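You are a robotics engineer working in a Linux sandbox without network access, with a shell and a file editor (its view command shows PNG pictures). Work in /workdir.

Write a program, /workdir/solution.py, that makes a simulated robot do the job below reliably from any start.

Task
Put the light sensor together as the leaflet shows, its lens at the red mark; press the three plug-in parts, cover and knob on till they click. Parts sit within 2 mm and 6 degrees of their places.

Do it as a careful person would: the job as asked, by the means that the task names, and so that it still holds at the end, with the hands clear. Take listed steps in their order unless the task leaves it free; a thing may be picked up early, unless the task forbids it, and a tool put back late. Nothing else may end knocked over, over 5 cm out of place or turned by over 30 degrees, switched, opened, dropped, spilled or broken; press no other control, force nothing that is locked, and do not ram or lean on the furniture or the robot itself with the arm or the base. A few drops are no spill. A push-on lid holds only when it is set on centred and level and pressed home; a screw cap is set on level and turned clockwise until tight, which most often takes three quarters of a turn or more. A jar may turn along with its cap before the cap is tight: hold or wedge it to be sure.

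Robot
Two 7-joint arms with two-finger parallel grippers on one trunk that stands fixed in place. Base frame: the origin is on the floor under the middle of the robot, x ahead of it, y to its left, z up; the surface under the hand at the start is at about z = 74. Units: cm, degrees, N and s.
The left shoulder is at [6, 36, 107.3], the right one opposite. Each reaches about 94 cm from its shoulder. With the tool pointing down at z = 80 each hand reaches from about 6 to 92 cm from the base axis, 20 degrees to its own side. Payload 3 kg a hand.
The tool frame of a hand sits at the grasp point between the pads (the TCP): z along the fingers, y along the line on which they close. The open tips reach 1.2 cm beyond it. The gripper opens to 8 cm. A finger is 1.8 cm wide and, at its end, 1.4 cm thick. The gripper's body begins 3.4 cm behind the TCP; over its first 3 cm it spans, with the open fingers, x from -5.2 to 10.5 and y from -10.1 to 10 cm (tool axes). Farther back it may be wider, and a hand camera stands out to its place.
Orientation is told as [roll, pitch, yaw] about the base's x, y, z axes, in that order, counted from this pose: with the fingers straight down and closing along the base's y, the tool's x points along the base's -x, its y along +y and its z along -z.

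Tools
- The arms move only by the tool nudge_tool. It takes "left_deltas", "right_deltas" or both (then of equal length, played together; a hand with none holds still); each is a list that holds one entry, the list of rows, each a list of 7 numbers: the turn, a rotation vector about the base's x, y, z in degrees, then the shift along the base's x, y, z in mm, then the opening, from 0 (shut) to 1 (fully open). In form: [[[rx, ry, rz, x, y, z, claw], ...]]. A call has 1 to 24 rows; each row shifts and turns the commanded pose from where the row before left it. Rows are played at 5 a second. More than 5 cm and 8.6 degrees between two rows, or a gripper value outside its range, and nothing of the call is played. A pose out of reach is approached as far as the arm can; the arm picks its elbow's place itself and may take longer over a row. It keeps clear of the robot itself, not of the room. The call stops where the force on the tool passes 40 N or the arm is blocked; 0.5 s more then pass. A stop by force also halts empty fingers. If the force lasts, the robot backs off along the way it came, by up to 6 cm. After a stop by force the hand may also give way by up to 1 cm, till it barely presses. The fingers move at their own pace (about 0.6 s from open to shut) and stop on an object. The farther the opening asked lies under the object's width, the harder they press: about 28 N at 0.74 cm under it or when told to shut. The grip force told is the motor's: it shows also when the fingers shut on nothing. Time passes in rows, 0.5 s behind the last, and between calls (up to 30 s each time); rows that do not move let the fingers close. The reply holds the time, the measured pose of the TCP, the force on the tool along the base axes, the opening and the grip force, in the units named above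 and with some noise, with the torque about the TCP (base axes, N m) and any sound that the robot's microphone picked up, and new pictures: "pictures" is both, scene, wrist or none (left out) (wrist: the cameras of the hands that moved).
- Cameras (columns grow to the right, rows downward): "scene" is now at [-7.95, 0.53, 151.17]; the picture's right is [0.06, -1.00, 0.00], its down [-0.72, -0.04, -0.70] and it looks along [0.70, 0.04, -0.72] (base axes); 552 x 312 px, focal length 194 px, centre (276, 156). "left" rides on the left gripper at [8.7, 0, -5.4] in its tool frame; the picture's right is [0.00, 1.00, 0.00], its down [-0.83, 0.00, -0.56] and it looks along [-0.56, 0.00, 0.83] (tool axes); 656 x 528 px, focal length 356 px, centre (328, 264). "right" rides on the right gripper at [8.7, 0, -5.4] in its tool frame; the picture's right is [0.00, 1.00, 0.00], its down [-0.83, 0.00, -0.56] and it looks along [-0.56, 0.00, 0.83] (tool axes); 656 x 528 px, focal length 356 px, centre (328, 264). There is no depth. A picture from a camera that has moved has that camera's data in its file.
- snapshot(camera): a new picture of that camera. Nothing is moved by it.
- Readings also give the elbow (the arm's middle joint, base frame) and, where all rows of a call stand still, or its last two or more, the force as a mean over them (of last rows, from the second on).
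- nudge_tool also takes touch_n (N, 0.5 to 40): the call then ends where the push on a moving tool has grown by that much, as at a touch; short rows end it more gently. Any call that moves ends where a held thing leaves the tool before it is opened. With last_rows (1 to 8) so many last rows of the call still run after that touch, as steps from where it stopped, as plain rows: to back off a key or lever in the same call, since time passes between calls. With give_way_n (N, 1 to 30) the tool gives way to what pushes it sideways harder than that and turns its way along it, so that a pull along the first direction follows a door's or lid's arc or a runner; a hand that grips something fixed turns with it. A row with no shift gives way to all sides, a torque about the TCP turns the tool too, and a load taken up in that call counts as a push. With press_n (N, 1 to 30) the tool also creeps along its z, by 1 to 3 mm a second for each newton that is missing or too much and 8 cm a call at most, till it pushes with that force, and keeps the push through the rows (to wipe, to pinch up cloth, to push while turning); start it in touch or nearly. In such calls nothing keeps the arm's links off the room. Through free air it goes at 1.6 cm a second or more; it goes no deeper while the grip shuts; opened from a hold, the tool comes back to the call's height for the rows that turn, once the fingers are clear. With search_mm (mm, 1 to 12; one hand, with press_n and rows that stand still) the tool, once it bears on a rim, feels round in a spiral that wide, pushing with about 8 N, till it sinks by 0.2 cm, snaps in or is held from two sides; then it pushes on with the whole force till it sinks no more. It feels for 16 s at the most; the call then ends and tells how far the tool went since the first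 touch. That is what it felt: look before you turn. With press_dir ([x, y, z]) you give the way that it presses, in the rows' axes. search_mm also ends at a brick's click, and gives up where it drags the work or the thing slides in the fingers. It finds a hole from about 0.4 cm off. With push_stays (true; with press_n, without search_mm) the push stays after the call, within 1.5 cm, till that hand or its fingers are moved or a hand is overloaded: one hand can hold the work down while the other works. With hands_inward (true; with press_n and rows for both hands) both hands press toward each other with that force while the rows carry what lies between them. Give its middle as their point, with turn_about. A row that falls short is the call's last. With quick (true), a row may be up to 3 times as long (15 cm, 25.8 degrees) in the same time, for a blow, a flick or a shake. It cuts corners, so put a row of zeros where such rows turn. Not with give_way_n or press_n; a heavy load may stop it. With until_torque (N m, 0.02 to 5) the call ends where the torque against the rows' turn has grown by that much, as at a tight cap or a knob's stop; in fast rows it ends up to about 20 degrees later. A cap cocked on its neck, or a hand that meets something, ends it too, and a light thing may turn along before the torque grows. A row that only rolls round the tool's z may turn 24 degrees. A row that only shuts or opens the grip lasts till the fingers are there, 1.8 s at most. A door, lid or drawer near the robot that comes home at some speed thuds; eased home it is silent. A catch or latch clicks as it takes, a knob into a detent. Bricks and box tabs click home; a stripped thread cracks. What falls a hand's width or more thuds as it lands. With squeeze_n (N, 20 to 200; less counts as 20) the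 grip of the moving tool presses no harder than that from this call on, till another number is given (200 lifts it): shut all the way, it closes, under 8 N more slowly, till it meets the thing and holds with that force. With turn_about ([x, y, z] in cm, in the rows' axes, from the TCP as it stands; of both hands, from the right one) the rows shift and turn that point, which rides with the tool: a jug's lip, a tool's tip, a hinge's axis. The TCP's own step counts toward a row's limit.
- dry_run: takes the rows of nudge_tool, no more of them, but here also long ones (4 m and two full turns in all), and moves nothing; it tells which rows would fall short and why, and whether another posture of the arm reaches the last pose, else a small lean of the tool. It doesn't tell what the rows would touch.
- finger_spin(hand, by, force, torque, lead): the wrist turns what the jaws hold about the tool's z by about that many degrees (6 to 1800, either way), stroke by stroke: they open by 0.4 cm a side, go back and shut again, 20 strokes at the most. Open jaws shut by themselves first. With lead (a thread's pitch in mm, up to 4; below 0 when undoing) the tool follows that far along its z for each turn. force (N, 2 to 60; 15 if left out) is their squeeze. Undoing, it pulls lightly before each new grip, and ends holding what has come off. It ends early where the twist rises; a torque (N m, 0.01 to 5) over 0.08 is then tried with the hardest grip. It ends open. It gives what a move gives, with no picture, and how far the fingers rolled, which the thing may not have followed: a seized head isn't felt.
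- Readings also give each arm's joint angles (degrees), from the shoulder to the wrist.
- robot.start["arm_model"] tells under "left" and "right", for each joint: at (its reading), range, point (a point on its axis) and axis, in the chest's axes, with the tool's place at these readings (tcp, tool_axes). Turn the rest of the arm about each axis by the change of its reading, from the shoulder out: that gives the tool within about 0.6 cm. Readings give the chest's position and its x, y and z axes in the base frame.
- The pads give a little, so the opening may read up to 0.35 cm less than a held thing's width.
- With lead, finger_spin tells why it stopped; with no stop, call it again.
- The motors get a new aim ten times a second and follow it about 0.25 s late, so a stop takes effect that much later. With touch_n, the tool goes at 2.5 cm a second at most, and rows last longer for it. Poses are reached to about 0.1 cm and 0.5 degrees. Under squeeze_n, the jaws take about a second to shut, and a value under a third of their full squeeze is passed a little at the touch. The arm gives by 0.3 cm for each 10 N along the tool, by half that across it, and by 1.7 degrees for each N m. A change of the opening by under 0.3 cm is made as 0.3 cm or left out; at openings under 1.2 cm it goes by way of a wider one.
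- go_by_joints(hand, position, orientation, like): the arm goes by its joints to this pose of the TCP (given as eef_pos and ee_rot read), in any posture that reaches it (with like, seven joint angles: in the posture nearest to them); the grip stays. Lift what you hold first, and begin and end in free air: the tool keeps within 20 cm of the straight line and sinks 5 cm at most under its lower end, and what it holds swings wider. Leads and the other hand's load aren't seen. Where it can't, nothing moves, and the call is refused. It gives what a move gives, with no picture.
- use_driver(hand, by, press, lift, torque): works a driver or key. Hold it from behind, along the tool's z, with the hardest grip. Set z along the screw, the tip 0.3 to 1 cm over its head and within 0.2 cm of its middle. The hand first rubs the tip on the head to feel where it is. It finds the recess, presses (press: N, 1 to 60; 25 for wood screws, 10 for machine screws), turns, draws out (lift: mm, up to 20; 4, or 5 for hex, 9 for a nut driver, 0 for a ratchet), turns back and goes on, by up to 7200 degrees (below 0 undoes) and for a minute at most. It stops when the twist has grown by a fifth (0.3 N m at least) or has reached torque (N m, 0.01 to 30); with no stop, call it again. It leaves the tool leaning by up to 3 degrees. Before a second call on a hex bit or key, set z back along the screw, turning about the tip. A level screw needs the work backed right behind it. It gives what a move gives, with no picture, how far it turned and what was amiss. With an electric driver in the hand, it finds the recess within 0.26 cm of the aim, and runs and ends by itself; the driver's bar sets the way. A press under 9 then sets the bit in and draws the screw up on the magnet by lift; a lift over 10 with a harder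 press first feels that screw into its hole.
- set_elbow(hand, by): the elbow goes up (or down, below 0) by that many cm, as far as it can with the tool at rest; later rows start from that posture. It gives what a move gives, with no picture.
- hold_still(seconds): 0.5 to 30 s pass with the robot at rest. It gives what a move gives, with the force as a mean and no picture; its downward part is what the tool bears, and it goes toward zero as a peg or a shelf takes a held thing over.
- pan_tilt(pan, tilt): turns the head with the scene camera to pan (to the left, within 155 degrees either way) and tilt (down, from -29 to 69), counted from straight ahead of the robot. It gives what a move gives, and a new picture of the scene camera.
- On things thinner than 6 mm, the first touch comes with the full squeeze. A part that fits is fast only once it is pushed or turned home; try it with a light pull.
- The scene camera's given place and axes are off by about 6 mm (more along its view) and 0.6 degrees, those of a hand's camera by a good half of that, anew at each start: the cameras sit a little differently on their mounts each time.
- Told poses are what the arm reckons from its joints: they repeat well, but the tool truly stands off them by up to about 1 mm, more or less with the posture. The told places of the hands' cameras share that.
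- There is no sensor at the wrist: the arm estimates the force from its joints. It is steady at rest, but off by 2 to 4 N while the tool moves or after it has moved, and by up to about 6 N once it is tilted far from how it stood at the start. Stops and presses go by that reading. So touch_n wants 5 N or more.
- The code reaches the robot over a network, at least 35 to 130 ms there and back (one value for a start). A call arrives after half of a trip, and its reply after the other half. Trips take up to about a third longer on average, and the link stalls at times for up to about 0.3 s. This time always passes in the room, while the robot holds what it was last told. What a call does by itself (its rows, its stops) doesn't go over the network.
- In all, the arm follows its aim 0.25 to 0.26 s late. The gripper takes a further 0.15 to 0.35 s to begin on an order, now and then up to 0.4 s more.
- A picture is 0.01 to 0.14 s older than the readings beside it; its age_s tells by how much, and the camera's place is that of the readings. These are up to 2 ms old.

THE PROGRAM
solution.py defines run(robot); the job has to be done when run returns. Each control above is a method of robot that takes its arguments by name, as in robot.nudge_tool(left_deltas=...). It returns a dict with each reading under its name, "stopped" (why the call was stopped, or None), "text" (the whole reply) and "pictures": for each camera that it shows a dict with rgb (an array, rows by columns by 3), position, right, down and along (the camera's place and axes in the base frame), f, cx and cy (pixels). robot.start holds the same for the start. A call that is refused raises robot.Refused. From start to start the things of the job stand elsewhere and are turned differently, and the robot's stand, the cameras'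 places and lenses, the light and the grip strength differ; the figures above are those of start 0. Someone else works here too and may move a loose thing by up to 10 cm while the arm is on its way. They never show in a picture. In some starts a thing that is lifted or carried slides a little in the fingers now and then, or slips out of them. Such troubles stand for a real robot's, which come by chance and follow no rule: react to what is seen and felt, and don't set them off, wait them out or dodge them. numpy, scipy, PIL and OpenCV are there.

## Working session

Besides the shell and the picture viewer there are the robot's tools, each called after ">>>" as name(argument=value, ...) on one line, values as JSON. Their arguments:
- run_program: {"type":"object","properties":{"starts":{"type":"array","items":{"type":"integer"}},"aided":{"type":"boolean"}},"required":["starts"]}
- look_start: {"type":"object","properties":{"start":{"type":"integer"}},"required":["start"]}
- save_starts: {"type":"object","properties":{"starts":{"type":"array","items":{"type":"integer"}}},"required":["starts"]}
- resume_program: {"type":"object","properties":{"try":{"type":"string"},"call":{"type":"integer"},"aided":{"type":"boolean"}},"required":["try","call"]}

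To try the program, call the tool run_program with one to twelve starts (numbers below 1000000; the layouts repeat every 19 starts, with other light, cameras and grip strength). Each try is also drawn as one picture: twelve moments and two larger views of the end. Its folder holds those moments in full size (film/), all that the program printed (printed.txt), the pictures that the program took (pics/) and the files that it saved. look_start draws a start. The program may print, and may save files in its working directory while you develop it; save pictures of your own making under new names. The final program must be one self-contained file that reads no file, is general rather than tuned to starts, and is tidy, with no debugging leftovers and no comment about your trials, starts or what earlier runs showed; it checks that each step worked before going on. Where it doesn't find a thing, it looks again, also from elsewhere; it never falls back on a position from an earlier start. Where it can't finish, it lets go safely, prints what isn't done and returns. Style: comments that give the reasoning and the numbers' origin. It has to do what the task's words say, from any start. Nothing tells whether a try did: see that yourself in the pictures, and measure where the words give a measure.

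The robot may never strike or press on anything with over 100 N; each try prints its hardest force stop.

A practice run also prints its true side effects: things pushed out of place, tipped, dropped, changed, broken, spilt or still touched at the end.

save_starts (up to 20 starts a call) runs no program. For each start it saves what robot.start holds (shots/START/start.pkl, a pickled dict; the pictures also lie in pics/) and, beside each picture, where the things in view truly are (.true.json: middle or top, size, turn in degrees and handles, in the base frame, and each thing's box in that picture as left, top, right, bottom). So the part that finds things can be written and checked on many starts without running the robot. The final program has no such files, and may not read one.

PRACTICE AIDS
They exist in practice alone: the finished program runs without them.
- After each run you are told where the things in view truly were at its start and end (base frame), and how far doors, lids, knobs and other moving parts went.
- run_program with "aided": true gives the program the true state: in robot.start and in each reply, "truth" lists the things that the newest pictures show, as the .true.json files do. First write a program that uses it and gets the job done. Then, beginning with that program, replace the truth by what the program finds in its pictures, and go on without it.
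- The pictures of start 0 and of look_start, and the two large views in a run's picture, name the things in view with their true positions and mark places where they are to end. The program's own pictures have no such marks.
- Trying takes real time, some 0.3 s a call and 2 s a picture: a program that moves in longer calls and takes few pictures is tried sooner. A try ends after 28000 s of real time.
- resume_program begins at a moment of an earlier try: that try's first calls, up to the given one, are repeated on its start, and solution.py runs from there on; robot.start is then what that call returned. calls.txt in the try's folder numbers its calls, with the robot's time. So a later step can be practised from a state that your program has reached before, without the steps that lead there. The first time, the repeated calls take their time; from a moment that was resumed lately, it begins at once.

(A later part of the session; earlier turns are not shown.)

```bash
cd /workdir; cat src/20_shapes.py src/25_hand.py src/28_colour.py
```

```text
# --------------------------------------------------------------------------
# The kit. Sizes are in cm, measured by fitting these solids to close-up
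# pictures from several sides. Every thing has the axes that it has in the
# finished sensor: x across, y along it toward the red mark, z up from its
# underside. So each seat is a plain shift from the base.
# --------------------------------------------------------------------------

TRAY_HALF, TRAY_THICKNESS = (11.0, 25.0), 0.8
PINS = ((-1.625, 3.7), (1.625, -2.2))
SOCKETS = {"relay": (2.48, 0.54, 0.79), "fuse": (-1.55, 0.79, 0.19), "plug": (-3.3, 0.84, 0.39)}  # y, half sizes
SIGNS = (-1, 1)


def tray_solids():
    """The kit board with the nest of the base and the holders that the parts came in."""
    solids = [box(*TRAY_HALF, (-TRAY_THICKNESS, 0), "tray")] + frame(0, 0, 2.67, 5.57, 0.78, (0, 0.76), "grey")
    for y, (_, half_x, half_y) in zip((-10.5, -15.8, -21.1), SOCKETS.values()):
        solids += frame(4.5, y, half_x + 0.03, half_y + 0.03, 0.28, (0, 0.48), "grey")
    for x, side in itertools.product((-4.0, 4.5), SIGNS):
        solids += [box((x + side * inner, x + side * 2.29), y, (0, 1.38), "grey")
                   for inner, y in ((1.42, (19.84, 20.28)), (2.01, (20.28, 20.72)), (1.42, (20.72, 21.16)))]
    return solids + [box((2.8, 6.2), (y - 0.25, y + 0.25), (0, 0.8), "grey") for y in (9.75, 15.25)]


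def base_solids():
    """Floor, red mark, low walls, ledges for the board, slotted posts and two pins."""
    solids = [box(2.6, 5.5, (0, 0.25), "grey"), box(1.1, (3.0, 4.4), (0.25, 0.265), "red")]
    for s in SIGNS:
        solids += [box((s * 2.31, s * 2.6), 5.5, (0.25, 1.35), "grey"),
                   box((s * 1.86, s * 2.31), 4.0, (0.25, 0.75), "grey")]
        solids += [box((s * inner, s * 2.245), (t * y0, t * y1), (0.25, 3.77), "grey") for t in SIGNS
                   for inner, y0, y1 in ((1.615, 4.515, 4.81), (2.0, 4.81, 5.2), (1.615, 5.2, 5.5))]
    return solids + [rod(Z, (x, y, 0), [(0.2, 0.25), (0.2, 1.2), (0.12, 1.45)], "grey", 12) for x, y in PINS]


def board_solids():
    """The circuit board: trimmer with its shaft, three sockets, two holes for the pins."""
    solids = [box(2.2, 4.3, (0, 0.16), "board"), box(0.7, 0.7, (0.16, 2.36), "blue", 0.06),
              rod(Z, (0, 0, 0), [(0.3, 2.36), (0.3, 4.05), (0.2, 4.2)], "metal", 16)]
    for y, half_x, half_y in SOCKETS.values():
        solids += frame(0, y, half_x, half_y, 0.18, (0.16, 0.76), "dark")
    return solids + [rod(Z, (x, y, 0), [(0.25, 0.1), (0.25, 0.175)], "hole", 12) for x, y in PINS]


def plug_in_solids(name, half_x, half_y, top, stuff, foot_stuff):
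    """A rounded body on a chamfered foot, 0.04 smaller all round than its socket."""
    x, y = SOCKETS[name][1] - 0.04, SOCKETS[name][2] - 0.04
    return [box(half_x, half_y, (0.6, top), stuff, 0.07),
            stack([(x - 0.07, y - 0.07, 0), (x, y, 0.15), (x, y, 0.6)], foot_stuff)]


def panel_plate(stuff):
    return stack([(1.86, 0.07, 0), (1.94, 0.148, 0.15), (1.94, 0.148, 3.46)], stuff)


def cover_solids():
    """Lid with the hole for the shaft, two walls, and the label on the wall toward -x."""
    return ([box(2.6, 5.5, (2.42, 2.67), "blue"), rod(Z, (0, 0, 0), [(0.4, 2.6), (0.4, 2.685)], "hole"),
             box((-2.615, -2.6), 1.82, (0.53, 1.96), "white")]
            + [box((s * 2.31, s * 2.6), 5.5, (0, 2.42), "blue") for s in SIGNS])


BOSS = (0, 0, 1.79)  # where the lens and the connector stand on their plates: a little above the middle
SHAPES = {
    "tray": Shape(tray_solids(), 0.25),
    "base": Shape(base_solids(), 0.2),
    "board": Shape(board_solids()),
    "relay": Shape(plug_in_solids("relay", 0.74, 0.995, 2.3, "orange", "dark"), 0.1),
    "fuse": Shape(plug_in_solids("fuse", 0.95, 0.25, 1.9, "yellow", "metal"), 0.1),
    "plug": Shape(plug_in_solids("plug", 1.01, 0.55, 2.1, "green", "dark")
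                  + [rod(Z, (x, 0, 0), [(0.17, 2.05), (0.17, 2.11)], "metal", 8) for x in (-0.75, -0.25, 0.25, 0.75)], 0.1),
    "lens panel": Shape([panel_plate("red"), rod(Y, BOSS, [(1.11, 0.148), (1.11, 0.69), (1.05, 0.745)], "dark", 24),
                         rod(Y, BOSS, [(0.96, 0.745), (0.7, 0.84), (0.35, 0.9)], "red")], 0.12),
    "socket panel": Shape([panel_plate("slate"), rod(-Y, BOSS, [(0.913, 0.148), (0.913, 0.445)], "metal", 6, 30),
                           rod(-Y, BOSS, [(0.61, 0.445), (0.61, 1.445)], "metal", 16),
                           rod(-Y, BOSS, [(0.455, 1.35), (0.455, 1.455)], "hole", 12)], 0.12),
    "cover": Shape(cover_solids(), 0.25),
    "knob": Shape([rod(Z, (0, 0, 0), [(0.81, 0), (0.81, 1.2), (0.74, 1.3)], "dark"),
                   rod(Z, (0, 0, 0), [(0.56, 1.3), (0.56, 1.315)], "white")], 0.1),
}
# The turns that leave a part looking and fitting the same.
TWINS = {name: [turn(Z, yaw) for yaw in range(0, 360, {"relay": 180, "fuse": 180, "plug": 180, "knob": 15}.get(name, 360))]
         for name in SHAPES}


# The hand in its tool's axes, from the task's figures and from pictures of it.
DOWN = np.diag([-1.0, 1.0, -1.0])  # the tool's axes at roll, pitch, yaw = 0
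CAMERA = pose((8.66, 0, -5.34), np.column_stack([Y, unit(np.array([-0.827, 0, -0.562])),
                                                 unit(np.array([-0.562, 0, 0.827]))]))
TIP, PAD_BACK, PAD_HALF = 1.15, -0.68, 0.88  # where a pad ends and begins along z; half its width


def finger_solids():
    """One finger, with y counted outward from its pad's face."""
    def piece(levels, stuff):
        return Solid([(s * half, y, z) for z, half, inner, outer in levels for s in SIGNS for y in (inner, outer)], stuff)
    return [piece([(TIP, 0.6, 0, 1.4), (0.9, PAD_HALF, 0, 1.45), (PAD_BACK, PAD_HALF, 0, 1.45)], "dark"),
            piece([(PAD_BACK, 0.93, 0.8, 1.55), (-1.76, 1.0, 1.4, 2.25), (-3.4, 1.05, 1.4, 2.6)], "grey")]


FINGER = Shape(finger_solids(), 0.2)
PALM = Shape([box(2.1, 10.3, (-12, -3.4), "grey"), box((-5.25, -2), 1.8, (-9, -4.5), "dark"),
              box((-7.5, 0), 7.5, (-16, -10.5), "grey"), rod(Z, (0, 0, 0), [(4.5, -20), (4.5, -10)], "grey", 12),
              box((2, 7), 0.6, (-10, -6.5), "dark"), box((7, 10.5), 1.4, (-8, -4.3), "dark")], 3)
# The lines on a finger that its own camera sees sharply, each from one end to the other.
FINGER_LINES = np.array([[(0.93, 0.15, -0.646), (0.93, 0.85, -0.646)], [(0.93, 0.94, -0.646), (0.893, 0.956, 0.9)],
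                         [(0.893, 0.15, 0.9), (0.893, 1.45, 0.9)], [(0.93, 1.433, -0.646), (0.893, 1.449, 0.9)],
                         [(-0.85, 0.1, -0.646), (-0.85, 0.82, -0.646)], [(0.93, 0.82, -0.646), (-0.85, 0.82, -0.646)]])


def finger_poses(opening):
    return [pose(Y * opening / 2), pose(-Y * opening / 2, turn(Z, 180))]


def told_tool(reading, hand):
    axes = Rotation.from_euler("xyz", reading[hand + "_ee_rot"], degrees=True).as_matrix()
    return pose(reading[hand + "_eef_pos"], axes @ DOWN)


# --------------------------------------------------------------------------
# Colours. A pixel is told by log(red / green), log(blue / green) and the log of
# its brightest channel, all relative to the kit board in the same picture, so
# that neither the light nor a camera's cast matters.
# --------------------------------------------------------------------------

COLOURS = [  # stuff, the share of its pixels in this cluster, the three figures' means, and their spread
    ("tray", 0.85, (0.00, -0.01, 0.06), (0.022, 0.033, 0.18)),
    ("tray", 0.15, (-0.03, 0.06, -0.45), (0.030, 0.045, 0.20)),
    ("table", 0.9, (-0.25, 0.22, 0.03), (0.029, 0.031, 0.20)),
    ("table", 0.1, (-0.27, 0.27, -0.45), (0.035, 0.040, 0.20)),
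    ("grey", 0.9, (-0.07, 0.13, -0.13), (0.025, 0.037, 0.23)),
    ("grey", 0.1, (-0.10, 0.20, -0.64), (0.035, 0.045, 0.19)),
    ("metal", 1.0, (-0.05, 0.15, -0.11), (0.033, 0.050, 0.24)),
    ("white", 1.0, (-0.04, 0.08, 0.18), (0.023, 0.039, 0.29)),
    ("dark", 0.7, (-0.10, 0.21, -0.72), (0.043, 0.051, 0.20)),
    ("dark", 0.3, (-0.20, 0.30, -1.03), (0.122, 0.067, 0.15)),
    ("slate", 1.0, (-0.09, 0.20, -0.58), (0.035, 0.050, 0.24)),
    ("hole", 1.0, (-0.27, 0.32, -0.88), (0.116, 0.148, 0.28)),
    ("red", 0.5, (0.79, 0.20, -0.22), (0.097, 0.041, 0.17)),
    ("red", 0.3, (0.56, 0.11, 0.03), (0.141, 0.034, 0.18)),
    ("red", 0.2, (0.38, 0.13, -0.50), (0.120, 0.050, 0.25)),
    ("orange", 0.6, (0.43, -0.41, 0.14), (0.033, 0.077, 0.19)),
    ("orange", 0.4, (0.33, -0.12, -0.34), (0.076, 0.097, 0.30)),
    ("yellow", 0.8, (0.09, -0.78, 0.16), (0.022, 0.106, 0.16)),
    ("yellow", 0.2, (0.06, -0.41, -0.13), (0.030, 0.123, 0.38)),
    ("green", 0.7, (-0.55, -0.31, -0.04), (0.055, 0.042, 0.18)),
    ("green", 0.3, (-0.38, -0.13, -0.49), (0.130, 0.087, 0.25)),
    ("board", 0.7, (-0.54, -0.12, -0.42), (0.123, 0.042, 0.18)),
    ("board", 0.2, (-0.17, 0.01, 0.06), (0.072, 0.041, 0.31)),
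    ("board", 0.2, (-0.45, 0.02, -0.78), (0.103, 0.068, 0.17)),
    ("blue", 0.7, (-0.39, 0.40, -0.08), (0.044, 0.042, 0.17)),
    ("blue", 0.2, (-0.27, 0.30, -0.18), (0.063, 0.055, 0.34)),
    ("blue", 0.1, (-0.48, 0.47, -0.39), (0.051, 0.045, 0.25)),
]
STUFFS = list(dict.fromkeys(row[0] for row in COLOURS)) + ["print"]
# Stuffs that colour alone doesn't part; one of a group is no evidence against another.
ALIKE = [{"grey", "metal", "white"}, {"dark", "hole", "slate"}, {"slate", "grey", "metal"}, {"green", "board"}]
KIN = np.array([[a == b or b == "print" or any({a, b} <= group for group in ALIKE) for b in STUFFS] + [False]
                for a in STUFFS])
COLOUR_LOW, COLOUR_STEP, COLOUR_COUNT = np.array([-1.2, -1.4, -2.0]), np.array([0.02, 0.02, 0.1]), (120, 105, 29)


def colour_evidence():
    """For each stuff and each cell of colour: from -1 (surely another stuff) to 1 (surely this)."""
    cells = COLOUR_LOW + COLOUR_STEP * (np.indices(COLOUR_COUNT).reshape(3, -1).T + 0.5)
    likely = dict.fromkeys(STUFFS[:-1], 0)
    for name, share, mean, spread in COLOURS:  # Student's t, whose long tails allow for glare and shade
        likely[name] += share * (1 + (((cells - mean) / spread) ** 2).sum(1) / 8) ** -5.5 / np.prod(spread)
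    rows = []
    for name, own in likely.items():
        rivals = [key for key, kin in zip(likely, KIN[STUFFS.index(name)]) if not kin and key != "hole"]
        other = np.max([likely[key] for key in rivals], 0) + 0.5
        rows.append((own - other) / (own + other))
    return np.array(rows, np.float32)


def colour_cells(image, white):
    logs = np.log(image / white + np.float32(0.02))
    figures = np.stack([logs[..., 0] - logs[..., 1], logs[..., 2] - logs[..., 1], logs.max(-1)], -1)
    cells = ((figures - COLOUR_LOW) / COLOUR_STEP).astype(np.int32)
    return np.ravel_multi_index(np.moveaxis(cells, -1, 0), COLOUR_COUNT, mode="clip").astype(np.int32)


EVIDENCE = colour_evidence()
```

```bash
cd /workdir; cat src/30_view.py
```

```text
# --------------------------------------------------------------------------
# Pictures, and fitting the edges of shapes to them
# --------------------------------------------------------------------------

class View:
    """A picture and its camera's pose (x right, y down, z along)."""

    def __init__(self, reading, source, mount=np.eye(4)):
        picture = reading["pictures"][source]
        self.source, self.focal = source, picture["f"]
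        self.centre = np.array([picture["cx"], picture["cy"]]) - 0.5
        axes = np.column_stack([picture["right"], picture["down"], picture["along"]])
        self.told = pose(picture["position"], Rotation.from_matrix(axes).as_matrix())
        self.mount, self.slack = mount, np.zeros(6)
        self.image = cv2.GaussianBlur(picture["rgb"].astype(np.float32), (0, 0), 0.6)
        self.size = np.array(self.image.shape[1::-1])
        self.tools = {hand: told_tool(reading, hand) for hand in HANDS}
        self.openings = {hand: reading[hand + "_grip_width"] for hand in HANDS}

    @property
    def camera(self):
        """The told pose, put right for how the camera sits on its mount and for the arm's own error."""
        return self.told @ self.mount @ from_twist(self.slack)

    @property
    def tool(self):
        """Where the hand that carries this camera truly was."""
        return self.camera @ inverse(CAMERA @ self.mount)

    def pixels(self, local):
        return local[..., :2] / np.maximum(local[..., 2:], 0.1) * self.focal + self.centre

    def project(self, points):
        return self.pixels(apply(inverse(self.camera), points))

    def inside(self, pixels, border=0):
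        return ((pixels >= border) & (pixels <= self.size - 1 - border)).all(-1)

    def read(self, layer, pixels):
        pixels = np.clip(np.rint(pixels).astype(int), 0, self.size - 1)
        return layer[pixels[..., 1], pixels[..., 0]]

    def draw(self, bodies):
        """What the given (shape, pose) pairs would cover: 1 / depth, and the stuff's index in STUFFS."""
        nearness, stuff = np.zeros(self.size[::-1], np.float32), np.full(self.size[::-1], -1, np.int8)
        for shape, place in bodies:
            local = inverse(self.camera) @ place
            eye = inverse(local)[:3, 3]
            for solid in shape.solids:
                for face, plane in zip(solid.faces, solid.planes):
                    height = plane[:3] @ eye + plane[3]
                    if height > 0.02:
                        slope = -(local[:3, :3] @ plane[:3]) / height
                        self._draw_face(apply(local, face), slope, nearness, stuff, STUFFS.index(solid.stuff))
        return nearness, stuff

    def _draw_face(self, rim, slope, nearness, stuff, index):
        ahead = rim[:, 2] - 1
        if ahead.min() < 0:  # cut off what lies less than 1 cm before the camera
            kept = []
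            for a, b, da, db in zip(rim, np.roll(rim, -1, 0), ahead, np.roll(ahead, -1)):
                kept += [a] * int(da >= 0) + ([a + (b - a) * da / (da - db)] if da * db < 0 else [])
            if len(kept) < 3:
                return
            rim = np.array(kept)
        rim = self.pixels(rim)
        (u0, v0), (u1, v1) = np.maximum(rim.min(0), 0).astype(int), np.minimum(rim.max(0) + 2, self.size).astype(int)
        if u1 > u0 and v1 > v0:
            mask = np.zeros((v1 - v0, u1 - u0), np.uint8)
            cv2.fillConvexPoly(mask, np.rint((rim - (u0, v0)) * 16).astype(np.int32), 1, shift=4)
            near = (slope[0] * (np.arange(u0, u1) - self.centre[0]) / self.focal + slope[2]).astype(np.float32) \
                + (slope[1] * (np.arange(v0, v1) - self.centre[1]) / self.focal).astype(np.float32)[:, None]
            mask = (mask > 0) & (near > nearness[v0:v1, u0:u1])
            nearness[v0:v1, u0:u1][mask], stuff[v0:v1, u0:u1][mask] = near[mask], index

    def scenery(self, bodies):
        """The depth beyond which the bodies and the hands hide things, and the stuff that is seen there."""
        hands = []
        for hand, tool in self.tools.items():
            own = hand == self.source
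            hands += [(FINGER, (self.tool if own else tool) @ finger) for finger in finger_poses(self.openings[hand])]
            hands += [] if own else [(PALM, tool)]
        # Both are grown by a few pixels, the hands by more since their shapes are rougher.
        hands = cv2.dilate(self.draw(hands)[0], np.ones((7, 7), np.uint8))
        nearness, stuff = self.draw(bodies)
        stuff[hands > nearness] = STUFFS.index("print")
        return 1 / (np.maximum(hands, cv2.dilate(nearness, np.ones((3, 3), np.uint8))) + 1e-4), stuff

    def blinds(self, bodies):
        return self.scenery(bodies)[0]

    def balance(self, bodies, white):
        """Sorts the pixels by colour, against the kit board where enough of it shows, else against `white`."""
        board = self.scenery(bodies)[1] == STUFFS.index("tray")
        self.white = np.median(self.image[board], 0) if board.mean() > 0.08 or white is None else white
        self.cells = colour_cells(self.image, self.white)

    def finger_edges(self):
        """The lines on this camera's own fingers, as `edges` gives them."""
        starts, runs = FINGER_LINES[:, 0], FINGER_LINES[:, 1] - FINGER_LINES[:, 0]
        points = np.vstack([starts + t * runs for t in np.linspace(0.12, 0.88, 6)]) + Y * self.openings[self.source] / 2
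        ways, local = np.tile(unit(runs), (6, 1)), inverse(CAMERA @ self.mount)
        points, ways = (np.vstack([a, a * (1, -1, 1)]) for a in (points, ways))
        return apply(local, points), ways @ local[:3, :3].T, np.ones(len(points), bool)

    def edges(self, shape, place, blinds):
        """The shape's edges that show, in the camera's axes: points, their ways, and which are outlines."""
        local = inverse(self.camera) @ place
        eye = inverse(local)[:3, 3]
        ray, (one, two) = unit(eye - shape.edge_points), shape.edge_normals
        facing_one, facing_two = (one * ray).sum(1), (two * ray).sum(1)
        outline = (facing_one > 0) != (facing_two > 0)
        shown = np.flatnonzero(outline | ((facing_one > 0.12) & (facing_two > 0.12) & shape.edge_sharp))
        points = apply(local, shape.edge_points[shown])
        pixels = self.pixels(points)
        shown = shown[(points[:, 2] > 2) & self.inside(pixels, 6) & (points[:, 2] < self.read(blinds, pixels) + 0.35)]
        shown = shown[~shape.hides(shape.edge_points[shown], eye)]
        # A rounded edge shows further in than the sharp corner would.
        corner, outward = one[shown] + two[shown], unit(np.cross(shape.edge_ways[shown], ray[shown]))
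        outward *= np.sign((outward * corner).sum(1))[:, None]
        inset = shape.edge_rounding[shown] * (np.where(outline[shown, None], outward, unit(corner)) - corner)
        return apply(local, shape.edge_points[shown] + inset), shape.edge_ways[shown] @ local[:3, :3].T, outline[shown]

    def pull(self, points, ways, outline, reach):
        """How the picture's edges pull on those of a shape, from about `reach` pixels away.

        Gives the normal equations (matrix, vector) for a twist of the shape in the camera's axes,
        and the share of its outline that lies on an edge."""
        if len(points) < 4:
            return np.zeros((6, 6)), np.zeros(6), np.zeros(2)
        pixels = self.pixels(points)
        along = unit(self.pixels(points + 0.01 * ways) - pixels)
        across = along[:, ::-1] * (1, -1)
        steps = np.arange(-int(2.5 * reach + 2), int(2.5 * reach + 2) + 0.01, 0.5)
        profile = 0
        for aside in (-1.5, 0, 1.5):
            grid = (pixels[:, None] + steps[:, None] * across[:, None] + aside * along[:, None]).astype(np.float32)
            profile = profile + cv2.remap(self.image, grid, None, cv2.INTER_CUBIC, borderMode=cv2.BORDER_REPLICATE) / 3
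        slope = np.linalg.norm(profile[:, 2:] - profile[:, :-2], axis=2)
        before, here, after = slope[:, :-2], slope[:, 1:-1], slope[:, 2:]
        peak = (here >= before) & (here > after)
        offsets = steps[2:-2] + peak * 0.25 * (before - after) / (before - 2 * here + after - 1e-6)
        # Each peak votes by its strength (capped, so that a strong edge nearby doesn't win) and nearness.
        votes = peak * np.minimum(here, 25) ** 2 * np.exp(-offsets ** 2 / (2 * reach ** 2))
        total = votes.sum(1)
        miss = (votes * offsets).sum(1) / (total + 1e-9)
        found = total / (total + 25) / (1 + (miss / reach) ** 2)
        weight = found * np.where(outline, 1, 0.5) * EDGE_WEIGHT
        shift = np.column_stack([across, -(across * points[:, :2]).sum(1) / points[:, 2]]) * self.focal / points[:, 2:]
        rows = np.hstack([shift, np.cross(points, shift)])
        return rows.T @ (rows * weight[:, None]), rows.T @ (weight * miss), np.array([found[outline].sum(), outline.sum()])


# An edge point is good to about 0.3 pixels, but some 20 neighbours along an edge err alike.
EDGE_WEIGHT = 0.5


def firmness(cm, degrees):
    """The weights of a twist that is expected to stay within about these bounds."""
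    return 1 / np.r_[np.broadcast_to(cm, 3), np.radians(np.broadcast_to(degrees, 3))] ** 2


# The task gives the cameras' error on their mounts and the arms' (up to 1 mm, changing with posture).
MOUNT_FIRMNESS, SLACK_FIRMNESS = firmness(0.35, 0.4), firmness(0.04, 0.05)


def adjust(shapes, places, firm, views, blinds, reaches, mounts=False, slack=False):
    """Moves shapes (and, if asked, the cameras) till their edges lie on the pictures'.

    `firm` holds each shape near its given place (see firmness; None: it stays there). Gives the
    new places and, for each shape, the share of its outline that was found."""
    given, places = list(places), list(places)
    sources = sorted({view.source for view in views}) if mounts else []
    blocks = ([("shape", i) for i, f in enumerate(firm) if f is not None] + [("mount", s) for s in sources]
              + [("slack", k) for k in range(len(views)) if slack])
    at = {block: slice(6 * n, 6 * n + 6) for n, block in enumerate(blocks)}
    pivots = [pose(shape.middle) for shape in shapes]
    for reach in reaches:
        weights, state = np.zeros((2, 6 * len(blocks)))
        for (kind, key), span in at.items():
            if kind == "shape":
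                weights[span] = firm[key]
                state[span] = to_twist(inverse(given[key] @ pivots[key]) @ places[key] @ pivots[key])
            elif kind == "mount":
                weights[span] = MOUNT_FIRMNESS
                state[span] = to_twist(next(view.mount for view in views if view.source == key))
            else:
                weights[span], state[span] = SLACK_FIRMNESS, views[key].slack
        matrix, vector, found = np.diag(weights), -weights * state, np.zeros((len(shapes), 2))
        for (k, view), (i, shape) in itertools.product(enumerate(views), enumerate(shapes)):
            pulls, push, share = view.pull(*view.edges(shape, places[i], blinds[k]), reach)
            found[i] += share
            chain = np.zeros((6, len(vector)))
            for block, effect in ((("shape", i), adjoint(inverse(view.camera) @ places[i] @ pivots[i])),
                                  (("mount", view.source), -np.eye(6)), (("slack", k), -np.eye(6))):
                if block in at:
                    chain[:, at[block]] = effect
            matrix += chain.T @ pulls @ chain
            vector += chain.T @ push
        for view in views if mounts else []:  # the fingers tie a camera to its own tool
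            pulls, push, _ = view.pull(*view.finger_edges(), 2 * reach - 0.5)
            span = at["mount", view.source]
            matrix[span, span] += pulls
            vector[span] -= push
        step = np.linalg.solve(matrix, vector)
        for (kind, key), span in at.items():
            if kind == "shape":
                places[key] = places[key] @ pivots[key] @ from_twist(step[span]) @ inverse(pivots[key])
            elif kind == "mount":
                for view in views:
                    if view.source == key:
                        view.mount = view.mount @ from_twist(step[span])
            else:
                views[key].slack = views[key].slack + step[span]
    return places, found[:, 0] / (found[:, 1] + 1)


def from_above(views, height, xs, ys, layers, hidden):
    """The median over the views of a layer of each, on a level grid (rows: xs); NaN where none sees it."""
    grid = np.stack([*np.meshgrid(xs, ys, indexing="ij"), np.full((len(xs), len(ys)), height)], -1)
    stacked = []
    for view, layer, blinds in zip(views, layers, hidden):
        local = apply(inverse(view.camera), grid)
        pixels = view.pixels(local)
        seen = view.inside(pixels) & (local[..., 2] > 2) & (local[..., 2] < view.read(blinds, pixels) + 0.5)
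        stacked.append(np.ma.array(view.read(layer, pixels), mask=~seen))
    return np.ma.median(np.ma.stack(stacked), axis=0).filled(np.nan)


def find_tray(views, table_height):
    """The kit board, as the rectangle whose rim is warmer in colour than the table round it."""
    cell, band = 0.5, 2.0
    xs, ys = np.arange(20, 120, cell), np.arange(-70, 70, cell)
    warmth = []
    for view in views:
        layer = np.log((view.image[..., 0] + 5) / (view.image[..., 2] + 5))
        warmth.append(layer)
    plan = from_above(views, table_height + TRAY_THICKNESS, xs, ys, warmth, [view.blinds([]) for view in views])
    low, high = np.nanpercentile(plan, [25, 90])
    plan = np.nan_to_num(np.clip((plan - low) / (high - low), 0, 1) - 0.5).astype(np.float32)
    span = np.arange(-30, 30.1, cell)
    offsets = np.stack(np.meshgrid(span, span, indexing="ij"), -1)
    best = (0, None)
    for yaw in range(-90, 90, 2):
        beyond = (np.abs(offsets @ turn(Z, yaw)[:2, :2]) - TRAY_HALF).max(-1)
        inner, outer = (beyond < 0) & (beyond > -band), (beyond > 0) & (beyond < band)
        score = cv2.filter2D(plan, -1, inner / inner.sum() - outer / outer.sum(), borderType=cv2.BORDER_CONSTANT)
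        i, j = np.unravel_index(score.argmax(), score.shape)
        if score[i, j] > best[0]:
            best = (score[i, j], pose((xs[i], ys[j], table_height + TRAY_THICKNESS), turn(Z, yaw)))
    return best
```

```bash
cd /workdir; cat src/32_find.py src/40_arms.py
```

```text
# --------------------------------------------------------------------------
# Finding a part: colour says roughly how it lies, edges say exactly
# --------------------------------------------------------------------------

# In this order the telling colours come first, and the dark parts are sought in what is left.
MAIN_STUFF = {"board": "board", "cover": "blue", "lens panel": "red", "relay": "orange", "plug": "green",
              "fuse": "yellow", "socket panel": "slate", "knob": "dark"}
SIDES = spread_directions(200).astype(np.float32)
CUBE_TURNS = Rotation.create_group("O").as_matrix()
# Every way that a part may lie, about 17 degrees apart.
ALL_TURNS = np.array([turn(Z, yaw) @ tool_axes(up, X + 0.1 * Y).T for yaw in range(0, 360, 15)
                      for up in np.vstack([np.eye(3), -np.eye(3), spread_directions(110)])])


class Fit(NamedTuple):
    place: np.ndarray
    gain: float     # cm2 of the right colour less those of the wrong one, summed over the views
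    colour: float   # that as a share of the area in sight
    outline: float  # the share of the outline that lies on edges

    def merit(self):
        return self.gain * (0.5 + self.outline)


def ground(tray, points):
    """The height of the kit board, or beside it of the table, under the points."""
    beside = (np.abs((points - tray[:3, 3]) @ tray[:3, :2]) > TRAY_HALF).any(-1)
    return tray[2, 3] - TRAY_THICKNESS * beside


@functools.cache
def looks(name):
    """The middle of a part's main stuff, points on the part from there, their stuff, and for each
    of SIDES those that show and how large."""
    shape = SHAPES[name]
    points, normals, areas, stuffs = shape.surface(np.sqrt(shape.surface(0.3)[2].sum() / 420))
    cover = np.array([areas * np.maximum(normals @ side, 0) * ~shape.hides(points + 0.01 * normals, 100 * side)
                      for side in SIDES], np.float32)
    shown = np.argsort(-cover, axis=1)[:, :int(np.percentile((cover > 0).sum(1), 90))]
    main = np.vstack([solid.corners for solid in shape.solids if solid.stuff == MAIN_STUFF[name]])
    pivot = (main.min(0) + main.max(0)) / 2
    return (pivot, (points - pivot).astype(np.float32), np.array([STUFFS.index(s) for s in shape.stuffs])[stuffs],
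            shown, np.take_along_axis(cover, shown, 1))


class Search:
    """Looks for one part in some views, among other bodies whose places are known."""

    def __init__(self, name, views, bodies, tray):
        self.shape, self.main, self.tray = SHAPES[name], STUFFS.index(MAIN_STUFF[name]), tray
        self.pivot, self.points, self.stuffs, self.shown, self.cover = looks(name)
        self.twins, self.bodies = np.array(TWINS[name]), bodies
        self.sights = self.all_sights = [(view, *view.scenery(bodies)) for view in views]

    def score(self, middles, axes):
        """For each pose the area that speaks for it less that against it, and the area in sight (cm2)."""
        gain, seen = np.zeros((2, len(middles)))
        for view, blinds, known in self.sights:
            to_camera = inverse(view.camera)
            local, centres = (to_camera[:3, :3] @ axes).astype(np.float32), apply(to_camera, middles).astype(np.float32)
            side = (-(centres[:, None] @ local)[:, 0] @ SIDES.T).argmax(1)
            shown = self.shown[side]
            x, y, z = (local @ self.points[shown].transpose(0, 2, 1) + centres[..., None]).transpose(1, 0, 2)
            scale = np.float32(view.focal) / np.maximum(z, 0.1)
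            u, v = ((a * scale + np.float32(c + 0.5)).astype(np.int32) for a, c in zip((x, y), view.centre))
            inside = (u > 0) & (u < view.size[0]) & (v > 0) & (v < view.size[1])
            at, stuffs = (v * int(view.size[0]) + u) * inside, self.stuffs[shown]
            area = self.cover[side] * (inside & (z < blinds.take(at) + 0.4))
            evidence = EVIDENCE.take(stuffs * EVIDENCE.shape[1] + view.cells.take(at))
            # A colour that something else explains already is little reason for this part to be there.
            evidence[(evidence > 0) & KIN[stuffs, known.take(at)]] *= 0.2
            gain += (area * evidence).sum(1)
            seen += area.sum(1)
        # What would be sunk in the board or the table is out of sight, and has to count against a pose here.
        points = self.points[::5] @ axes.transpose(0, 2, 1) + middles[:, None]
        sunk = np.clip((ground(self.tray, points) - points[..., 2] - 0.05) / 0.15, 0, 1).mean(1)
        return gain - 4 * sunk * self.cover.sum(1).mean() * len(self.sights), seen

    def distinct(self, axes, gains, count, degrees):
        """Indices of the best orientations, none of them within so many degrees of a better one."""
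        free, chosen = np.ones(len(axes), bool), []
        while len(chosen) < count and free.any():
            chosen.append(np.where(free, gains, -np.inf).argmax())
            traces = axes.reshape(-1, 9) @ (axes[chosen[-1]] @ self.twins).reshape(-1, 9).T
            free &= traces.max(1) < 1 + 2 * np.cos(np.radians(degrees))
        return chosen

    def climb(self, middles, axes, spread, keep, rounds=9):
        """Random search from each start, narrowing as it goes; gives the `keep` best different poses."""
        chance, tries = np.random.default_rng(0), 36
        for step in range(rounds):
            scale = spread * 0.12 ** (step / (rounds - 1))
            shifts = chance.normal(size=(len(middles), tries, 3)) * scale
            spins = chance.normal(size=(len(middles), tries, 3)) * min(0.25, scale / (0.7 * self.shape.radius))
            shifts[:, 0] = spins[:, 0] = 0
            tried = Rotation.from_rotvec(spins.reshape(-1, 3)).as_matrix() @ np.repeat(axes, tries, 0)
            gain = self.score((middles[:, None] + shifts).reshape(-1, 3), tried)[0].reshape(-1, tries)
            elite = np.argsort(-gain, axis=1)[:, :4, None]
            middles = middles + np.take_along_axis(shifts, elite, 1).mean(1)
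            axes = Rotation.from_rotvec(np.take_along_axis(spins, elite, 1).mean(1)).as_matrix() @ axes
            best = self.distinct(axes, np.sort(gain)[:, -4:].mean(1), max(keep, int(0.75 * len(middles))), 12)
            middles, axes = middles[best], axes[best]
        return [pose(m - a @ self.pivot, a) for m, a in zip(middles[:keep], axes[:keep])]

    def spots(self, reach, count):
        """The likeliest places of the part's middle, where most views see its main colour."""
        cell = 0.4
        xs, ys, zs = np.arange(*reach[0], cell), np.arange(*reach[1], cell), np.arange(-0.4, 2.7, 0.5)
        points, votes, voters = apply(self.tray, np.stack(np.meshgrid(xs, ys, zs, indexing="ij"), -1)), 0, 1.5
        for view, blinds, known in self.all_sights:
            local = apply(inverse(view.camera), points)
            pixels = view.pixels(local)
            seen = view.inside(pixels) & (local[..., 2] > 3) & (local[..., 2] < view.read(blinds, pixels) + 0.5)
            there = (EVIDENCE[self.main].take(view.cells) > 0) & ~KIN[self.main].take(known)
            votes, voters = votes + seen * view.read(there, pixels), voters + seen
        size = self.shape.radius / 3
        votes = (votes / voters) ** 3
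        heaps = gaussian_filter(votes, (size / cell, size / cell, size / 0.7), mode="constant")
        found, least = [], max(0.001, 0.2 * heaps.max())
        while len(found) < count and heaps.max() > least:
            spot = peak = points[np.unravel_index(heaps.argmax(), heaps.shape)]
            for _ in range(4):  # on to the middle of the votes that one such part could cover
                near = np.linalg.norm((points - spot)[..., :2], axis=-1) < self.shape.radius
                spot = np.average(points[near], 0, votes[near] + 1e-9)
            heaps[near | (np.linalg.norm((points - peak)[..., :2], axis=-1) < self.shape.radius)] = 0
            found.append(spot)
        return found

    def focus(self, spot, count=5):
        """From here on only the nearest views that show the spot are used."""
        def rank(sight):
            view, blinds, _ = sight
            local = apply(inverse(view.camera), spot + self.shape.radius / 2 * np.vstack([np.eye(3), -X, -Y]))
            pixels = view.pixels(local)
            shows = view.inside(pixels) & (local[:, 2] > 2) & (local[:, 2] < view.read(blinds, pixels) + 0.5)
            return shows.mean() / np.linalg.norm(local[0])
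        self.sights = [sight for sight in sorted(self.all_sights, key=rank, reverse=True)[:count] if rank(sight) > 0]

    def settle(self, place, firm=firmness(0.5, 20), reaches=(3, 2, 1.5, 1, 1, 0.7, 0.7)):
        """Fits the edges from a rough pose."""
        views, blinds = [s[0] for s in self.sights], [s[1] for s in self.sights]
        (place,), (outline,) = adjust([self.shape], [place], [firm], views, blinds, reaches)
        (gain,), (seen,) = self.score(apply(place, [self.pivot]), place[None, :3, :3])
        return Fit(place, gain, gain / (seen + 1e-3), outline)

    def around(self, spot):
        """The fits near a spot, best first, with nothing known of how the part is turned."""
        self.focus(spot, 4)
        middles = np.tile(spot, (len(ALL_TURNS), 1))
        # Each turn starts resting on the ground, unless the spot is clearly higher than that.
        floor = ground(self.tray, spot + self.shape.radius / 2 * np.array([X, Y, -X, -Y])).mean()
        middles[:, 2] = np.maximum(spot[2] - 0.6, floor - (ALL_TURNS[:, 2] @ self.points.T).min(1))
        best = self.distinct(ALL_TURNS, self.score(middles, ALL_TURNS)[0], 20, 30)
        place = self.climb(middles[best], ALL_TURNS[best], 0.2 + 0.12 * self.shape.radius, 1)[0]
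        self.focus(spot, 7)
        return self.look_alikes(self.polish(place, 0.35).place)

    def polish(self, place, spread):
        """The fit that colour and edges lead to from a pose that is off by about `spread` cm."""
        return self.settle(self.climb(apply(place, [self.pivot]), place[None, :3, :3], spread, 1, 12)[0])

    def look_alikes(self, place):
        """These parts are nearly boxes, so what fits next best is a quarter or a half turn away."""
        middles, axes = np.tile(apply(place, self.pivot), (24, 1)), place[:3, :3] @ CUBE_TURNS
        best = self.distinct(axes, self.score(middles, axes)[0], 10, 45)
        fits = [self.settle(rough) for rough in [place] + self.climb(middles[best], axes[best], 0.2, 4, 6)]
        best = self.distinct(np.array([fit.place[:3, :3] for fit in fits]), [fit.merit() for fit in fits], 4, 45)
        return [fits[i] for i in best]


# --------------------------------------------------------------------------
# The arms' geometry
# --------------------------------------------------------------------------

class Arm:
    """Forward and inverse kinematics from robot.start["arm_model"], for many poses at once."""

    def __init__(self, start, hand):
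        model = start["arm_model"][hand]
        chest = pose(start["chest position"], np.array(start["chest axes"]).T)
        self.at = np.array(model["at"])
        self.points = apply(chest, model["point"])
        self.axes = unit(np.array(model["axis"]) @ chest[:3, :3].T)
        self.crosses = np.array([np.cross(np.eye(3), axis) for axis in self.axes])
        self.tool = chest @ pose(model["tcp"], Rotation.from_matrix(np.array(model["tool_axes"]).T).as_matrix())
        # Some room is left at each end for the straight moves that follow a planned posture;
        # joint 6 stays above 8 degrees, where the hand's camera is clear of the forearm.
        self.low, self.high = np.array(model["range"]).T + np.array([[6], [-6]])
        self.low[5] = 8
        # Elbow up and the wrist straight: the middle of the postures that suit a table.
        self.easy = np.array([15, 30, 0, 100, 0, 70, -45.0])
        self.leeway = np.array([90, 90, 60, 110, 130, 85, 170.0])

    def forward(self, joints):
        """The tool's poses, and a point on each joint's axis with the axis."""
        angles = np.radians(np.atleast_2d(joints) - self.at)[:, :, None, None]
        turns = np.eye(3) + np.sin(angles) * self.crosses + (1 - np.cos(angles)) * (self.crosses @ self.crosses)
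        axes, shift = np.tile(np.eye(3), (len(turns), 1, 1)), np.zeros((len(turns), 3))
        points, ways = [], []
        for j in range(7):
            points.append(axes @ self.points[j] + shift)
            ways.append(axes @ self.axes[j])
            axes = axes @ turns[:, j]
            shift = points[-1] - axes @ self.points[j]
        tools = np.tile(np.eye(4), (len(turns), 1, 1))
        tools[:, :3, :3], tools[:, :3, 3] = axes @ self.tool[:3, :3], axes @ self.tool[:3, 3] + shift
        return tools, np.stack(points, 1), np.stack(ways, 1)

    def solve(self, tools, joints, rounds=36, ease=0.25):
        """Damped least squares from the given joints; the spare joint drifts toward the easy posture."""
        joints = np.array(joints, float)
        for step in range(rounds):
            now, points, ways = self.forward(joints)
            spin = Rotation.from_matrix(tools[:, :3, :3] @ now[:, :3, :3].transpose(0, 2, 1)).as_rotvec()
            error = np.hstack([(tools[:, :3, 3] - now[:, :3, 3]) / 30, spin])  # 30 cm count as a radian
            jacobian = np.concatenate([np.cross(ways, now[:, None, :3, 3] - points) / 30, ways], 2).transpose(0, 2, 1)
            free = np.ones_like(joints)
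            drift = -ease * (step < rounds - 8) * self._strain(joints, 3)
            for _ in range(2):  # a joint that would run into its limit is left out of the second try
                held = jacobian * free[:, None]
                rest = error - (held @ drift[..., None])[..., 0]
                pull = np.linalg.solve(held @ held.transpose(0, 2, 1) + 4e-4 * np.eye(6), rest[..., None])
                change = free * drift + (held.transpose(0, 2, 1) @ pull)[..., 0]
                free = free * ~(((joints <= self.low) & (change < 0)) | ((joints >= self.high) & (change > 0)))
            change *= np.minimum(1, 0.4 / (np.abs(change).max(1, keepdims=True) + 1e-9))
            joints = np.clip(joints + np.degrees(change), self.low, self.high)
        return joints, np.linalg.norm(error, axis=1) < 0.003

    def _strain(self, joints, power):
        return ((joints - self.easy) / self.leeway) ** power

    def postures(self, tools, now=None):
        """The best posture for each tool pose and its cost (infinite: out of reach)."""
        tools = np.asarray(tools)
        seeds = [self.easy + [0, 0, 0, 0, wrist, 0, roll] for wrist, roll in ((0, -100), (0, 100), (80, -60), (80, 90))]
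        seeds = np.array(seeds + ([] if now is None else [now]))
        joints, reached = self.solve(np.repeat(tools, len(seeds), 0), np.tile(seeds, (len(tools), 1)))
        room = np.minimum(joints - self.low, self.high - joints)
        cost = self._strain(joints, 4).sum(1) + (np.maximum(0, 1 - room / 15) ** 2).sum(1)
        if now is not None:
            cost += np.abs(joints - now).max(1) / 300
        cost = np.where(reached, cost, np.inf).reshape(len(tools), -1)
        best = cost.argmin(1)
        return joints.reshape(len(tools), -1, 7)[np.arange(len(tools)), best], cost.min(1)

    def balls(self, joints):
        """Balls that wrap the arm from the shoulder to the flange: centres and radii."""
        tools, points, _ = self.forward(joints)
        shoulder, elbow, wrist = points[:, 1], points[:, 3], points[:, 5]
        centres = [shoulder + t * (elbow - shoulder) for t in (0, 0.33, 0.67, 1)]
        centres += [elbow + t * (wrist - elbow) for t in (0.25, 0.5, 0.75, 1)]
        centres += [tools[:, :3, 3] - back * tools[:, :3, 2] for back in (23, 15)]
        return np.stack(centres, 1), np.array([11, 9, 10, 11, 9, 8, 10, 10, 6.5, 6.5])
```

```bash
cd /workdir; cat dev/lib.py dev/t2.py dev/t8.py dev/all8.sh dev/data.py dev/e4.py
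```

```text
import sys,glob,time,pickle,os; sys.path.insert(0,'/workdir/dev')
for f in sorted(glob.glob('/workdir/src/*.py')): exec(compile(open(f).read(),f,'exec'))
from data import *
from sheet import sheet
np.set_printoptions(precision=3,suppress=True,linewidth=200)
def mkview(p):
    v=View({**p['reading'],'pictures':{p['cam']:p}},p['cam']); v.tag=p['tag']; v.raw=p['rgb']; v.reading=p['reading']
    return v
def truth(log):
    t={}
    for p in log:
        for x in p['reading'].get('truth',[]): t[x['name']]=x
    return t
def overlay(v,bodies,centre=None,w=656,h=528,k=1,blinds=None,gamma=.7,rad=1.):
    u=v.centre if centre is None else v.project(np.array([centre]))[0]; M=np.array([[-k,0,k*u[0]+w/2],[0,-k,k*u[1]+h/2]])
    im=cv2.warpAffine(v.raw,M,(w,h),flags=cv2.INTER_CUBIC)[...,::-1]; im=(255*(im/255.)**gamma).astype('u1')
    if blinds is None: blinds=np.full(v.size[::-1],1e4)
    for sh,T in bodies:
        P,_,o=v.edges(sh,T,blinds)
        for p,s in zip(v.pixels(P)@M[:,:2].T+M[:,2],o): cv2.circle(im,tuple((p*8).astype(int)),int(8*rad),(255,0,255) if s else (0,255,255),-1,cv2.LINE_AA,3)
    return im
def scene(s):
    log=load(s); vs=[mkview(p) for p in log[3:]]; c=pickle.load(open('/workdir/dev/cal.pkl','rb'))[s]
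    for v,(m,k) in zip(vs,c['cams']): v.mount,v.slack=m,k
    return log,vs,c['T'],c['B']
TN={'cover':'sensor cover','board':'circuit board','lens panel':'lens panel','relay':'relay','plug':'terminal plug','fuse':'blade fuse','socket panel':'socket panel','knob':'trimmer knob'}
def vs_truth(name,P,t):
    m=apply(P,SHAPES[name].middle); tilt=np.degrees(np.arccos(np.clip(P[2,2],-1,1)))
    return m-t['centre'],tilt-t.get('tilt',0)
PAL=np.array([dict(tray=(170,200,215),table=(255,200,120),grey=(150,150,150),metal=(190,170,190),white=(255,255,255),dark=(0,0,0),slate=(70,70,70),hole=(60,0,60),red=(0,0,255),orange=(0,130,255),yellow=(0,220,220),green=(0,220,0),board=(0,100,0),blue=(200,0,0))[k] for k in STUFFS[:-1]],'u1')
def classmap(v):
    E=EVIDENCE.copy(); E[STUFFS.index('hole')]=-2; return PAL[E.argmax(0)][v.cells][...,::-1]
exec(open('/workdir/dev/lib.py').read())
SLAB=Shape([box(*TRAY_HALF,(-TRAY_THICKNESS,0),"tray")],0.5)
out={}
for s in STARTS:
    log=load(s); vs=[mkview(p) for p in log]; tr=truth(log)['sensor kit board']['centre']; t=time.time()
    vs=vs[3:]; c,T=find_tray([v for v in vs if v.tag=='survey'],74)
    bl=[v.blinds([]) for v in vs]
    (T,),f0=adjust([SLAB],[T],[firmness(1,(.1,.1,2))],vs,bl,(8,8,6,4,3,2),mounts=True)
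    bl=[v.blinds([(SHAPES['tray'],T),(SHAPES['base'],T)]) for v in vs]
    (T,B),f=adjust([SHAPES['tray'],SHAPES['base']],[T,T],[firmness(1,(.1,.1,2)),firmness(.2,(.1,.1,1))],vs,bl,(2,1.5,1,.7,.7),mounts=True,slack=True)
    dg=np.r_[1,1,1,57.3,57.3,57.3]
    ff=[v.pull(*v.finger_edges(),1)[2] for v in vs]; ff=[a/b for a,b in ff]
    print(s,f0.round(2),f.round(2),round(min(ff),2),(to_twist(T)*dg-np.r_[tr[:2],74.8,0,0,0]).round(2),(np.std([v.slack for v in vs],0)*dg).round(2),round(time.time()-t,1))
    out[s]=dict(T=T,B=B,cams=[(v.mount,v.slack) for v in vs])
pickle.dump(out,open('dev/cal.pkl','wb'))
exec(open('/workdir/dev/lib.py').read())
sel=[int(a) for a in sys.argv[1:]] or STARTS
for s in sel:
    log,vs,T,B=scene(s); tr=truth(log); t=time.time()
    fixed=[(SHAPES['tray'],T),(SHAPES['base'],B)]
    for v in vs: v.balance(fixed,None)
    found={}; line=f'{s}'
    for name in MAIN_STUFF:
        S=Search(name,vs,fixed+[(SHAPES[n],p) for n,p in found.items()],T)
        res=[]
        for spot in S.spots(((-14,14.5),(-28,28)),5):
            res.append(S.around(spot))
            if res[-1][0].colour>.4 and res[-1][0].outline>.6: break
        res.sort(key=lambda r:-r[0].colour-r[0].outline)
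        if not res: line+=f' {name}:NONE'; continue
        f=res[0][0]; found[name]=f.place; d,dt=vs_truth(name,f.place,tr[TN[name]])
        line+=f' {name[:2]}{len(res)}:{f.colour*100:.0f}/{f.outline*100:.0f}'+(f'~{res[0][1].merit()/f.merit():.2f}' if len(res[0])>1 and res[0][1].merit()/f.merit()>.85 else '')+(f'[d{d.round(2)} t{dt:.0f}]' if np.linalg.norm(d)>.2 or abs(dt)>4 else '')
    print(line,round(time.time()-t),flush=True)
    pickle.dump(found,open(f'dev/found{s}.pkl','wb'))
export OMP_NUM_THREADS=1; (python dev/t8.py 19 20 21 22 23 24 25 26 27 28 > /tmp/a.txt & python dev/t8.py 29 30 31 32 33 34 35 36 37 > /tmp/b.txt; wait); cat /tmp/a.txt /tmp/b.txt
import glob,pickle
def load(s):
    f=sorted(glob.glob(f'/workdir/runs/00[5-7]_start{s}/log.pkl'))[0]
    return pickle.load(open(f,'rb'))
STARTS=list(range(19,38))
import pickle
def run(robot):
    np.set_printoptions(precision=2,suppress=True,linewidth=200)
    st=robot.start; arms={h:Arm(st,h) for h in HANDS}; S={'last':st}; log=[]; claw={'left':1,'right':1}
    def keep(r,tag):
        for c,p in r['pictures'].items():
            p=dict(p); p.update(tag=tag,cam=c,reading={k:v for k,v in r.items() if k!='pictures'}); log.append(p)
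    keep(st,'start')
    th={t['name']:t for t in st['truth']}; kit=np.array(th['sensor kit board']['centre']); kit[2]=74.8
    CP=np.array([8.7,0,-5.4]); CA=np.array([-.563,0,.826])
    def go(h,T,q):
        try: S['last']=robot.go_by_joints(hand=h,position=T[:3,3].tolist(),orientation=Rotation.from_matrix(T[:3,:3]@DOWN).as_euler('xyz',degrees=True).tolist(),like=q.tolist())
        except robot.Refused as e: print('refused',e); return False
        return True
    def pic(h,tag):
        r=robot.nudge_tool(**{h+'_deltas':[[[0]*6+[claw[h]]]*2]},pictures='wrist'); S['last']=r; keep(r,tag)
    def look(h,target,yaw,dist,tag):
        Ts=[]
        for lean in (0,10,20,30):
            out=unit((target-arms[h].points[0])*[1,1,0]); R=turn(np.cross(out,Z),lean)@turn(Z,yaw)@DOWN
            Ts.append(pose(target-R@(CP+dist*CA),R))
        q,c=arms[h].postures(Ts,np.array(S['last'][h+'_joint angles'])); c=c+np.arange(4)*.3+np.array([1e9 if T[2,3]<83 else 0 for T in Ts]); i=c.argmin()
        if c[i]>1e6: print('unreachable',h,yaw); return
        if go(h,Ts[i],q[i]): pic(h,tag)
    def park(h):
        T=pose((42,30 if h=='left' else -30,106),DOWN); q,c=arms[h].postures([T],np.array(S['last'][h+'_joint angles'])); go(h,T,q[0])
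    park('right')
    for h,s in(('left',1),('right',-1)):
        for yaw in(70,0,-80,-170): look(h,kit+[3,12*s,0],yaw*s,25,'survey')
        look(h,kit+[0,0,1],-60*s,17,'base')
        claw[h]=.3; robot.nudge_tool(**{h+'_deltas':[[[0]*6+[claw[h]]]*4]})
        look(h,kit+[4,12*s,1],0,17,'side'); claw[h]=1; robot.nudge_tool(**{h+'_deltas':[[[0]*6+[claw[h]]]*4]})
        park(h)
    pickle.dump(log,open('log.pkl','wb'))
```

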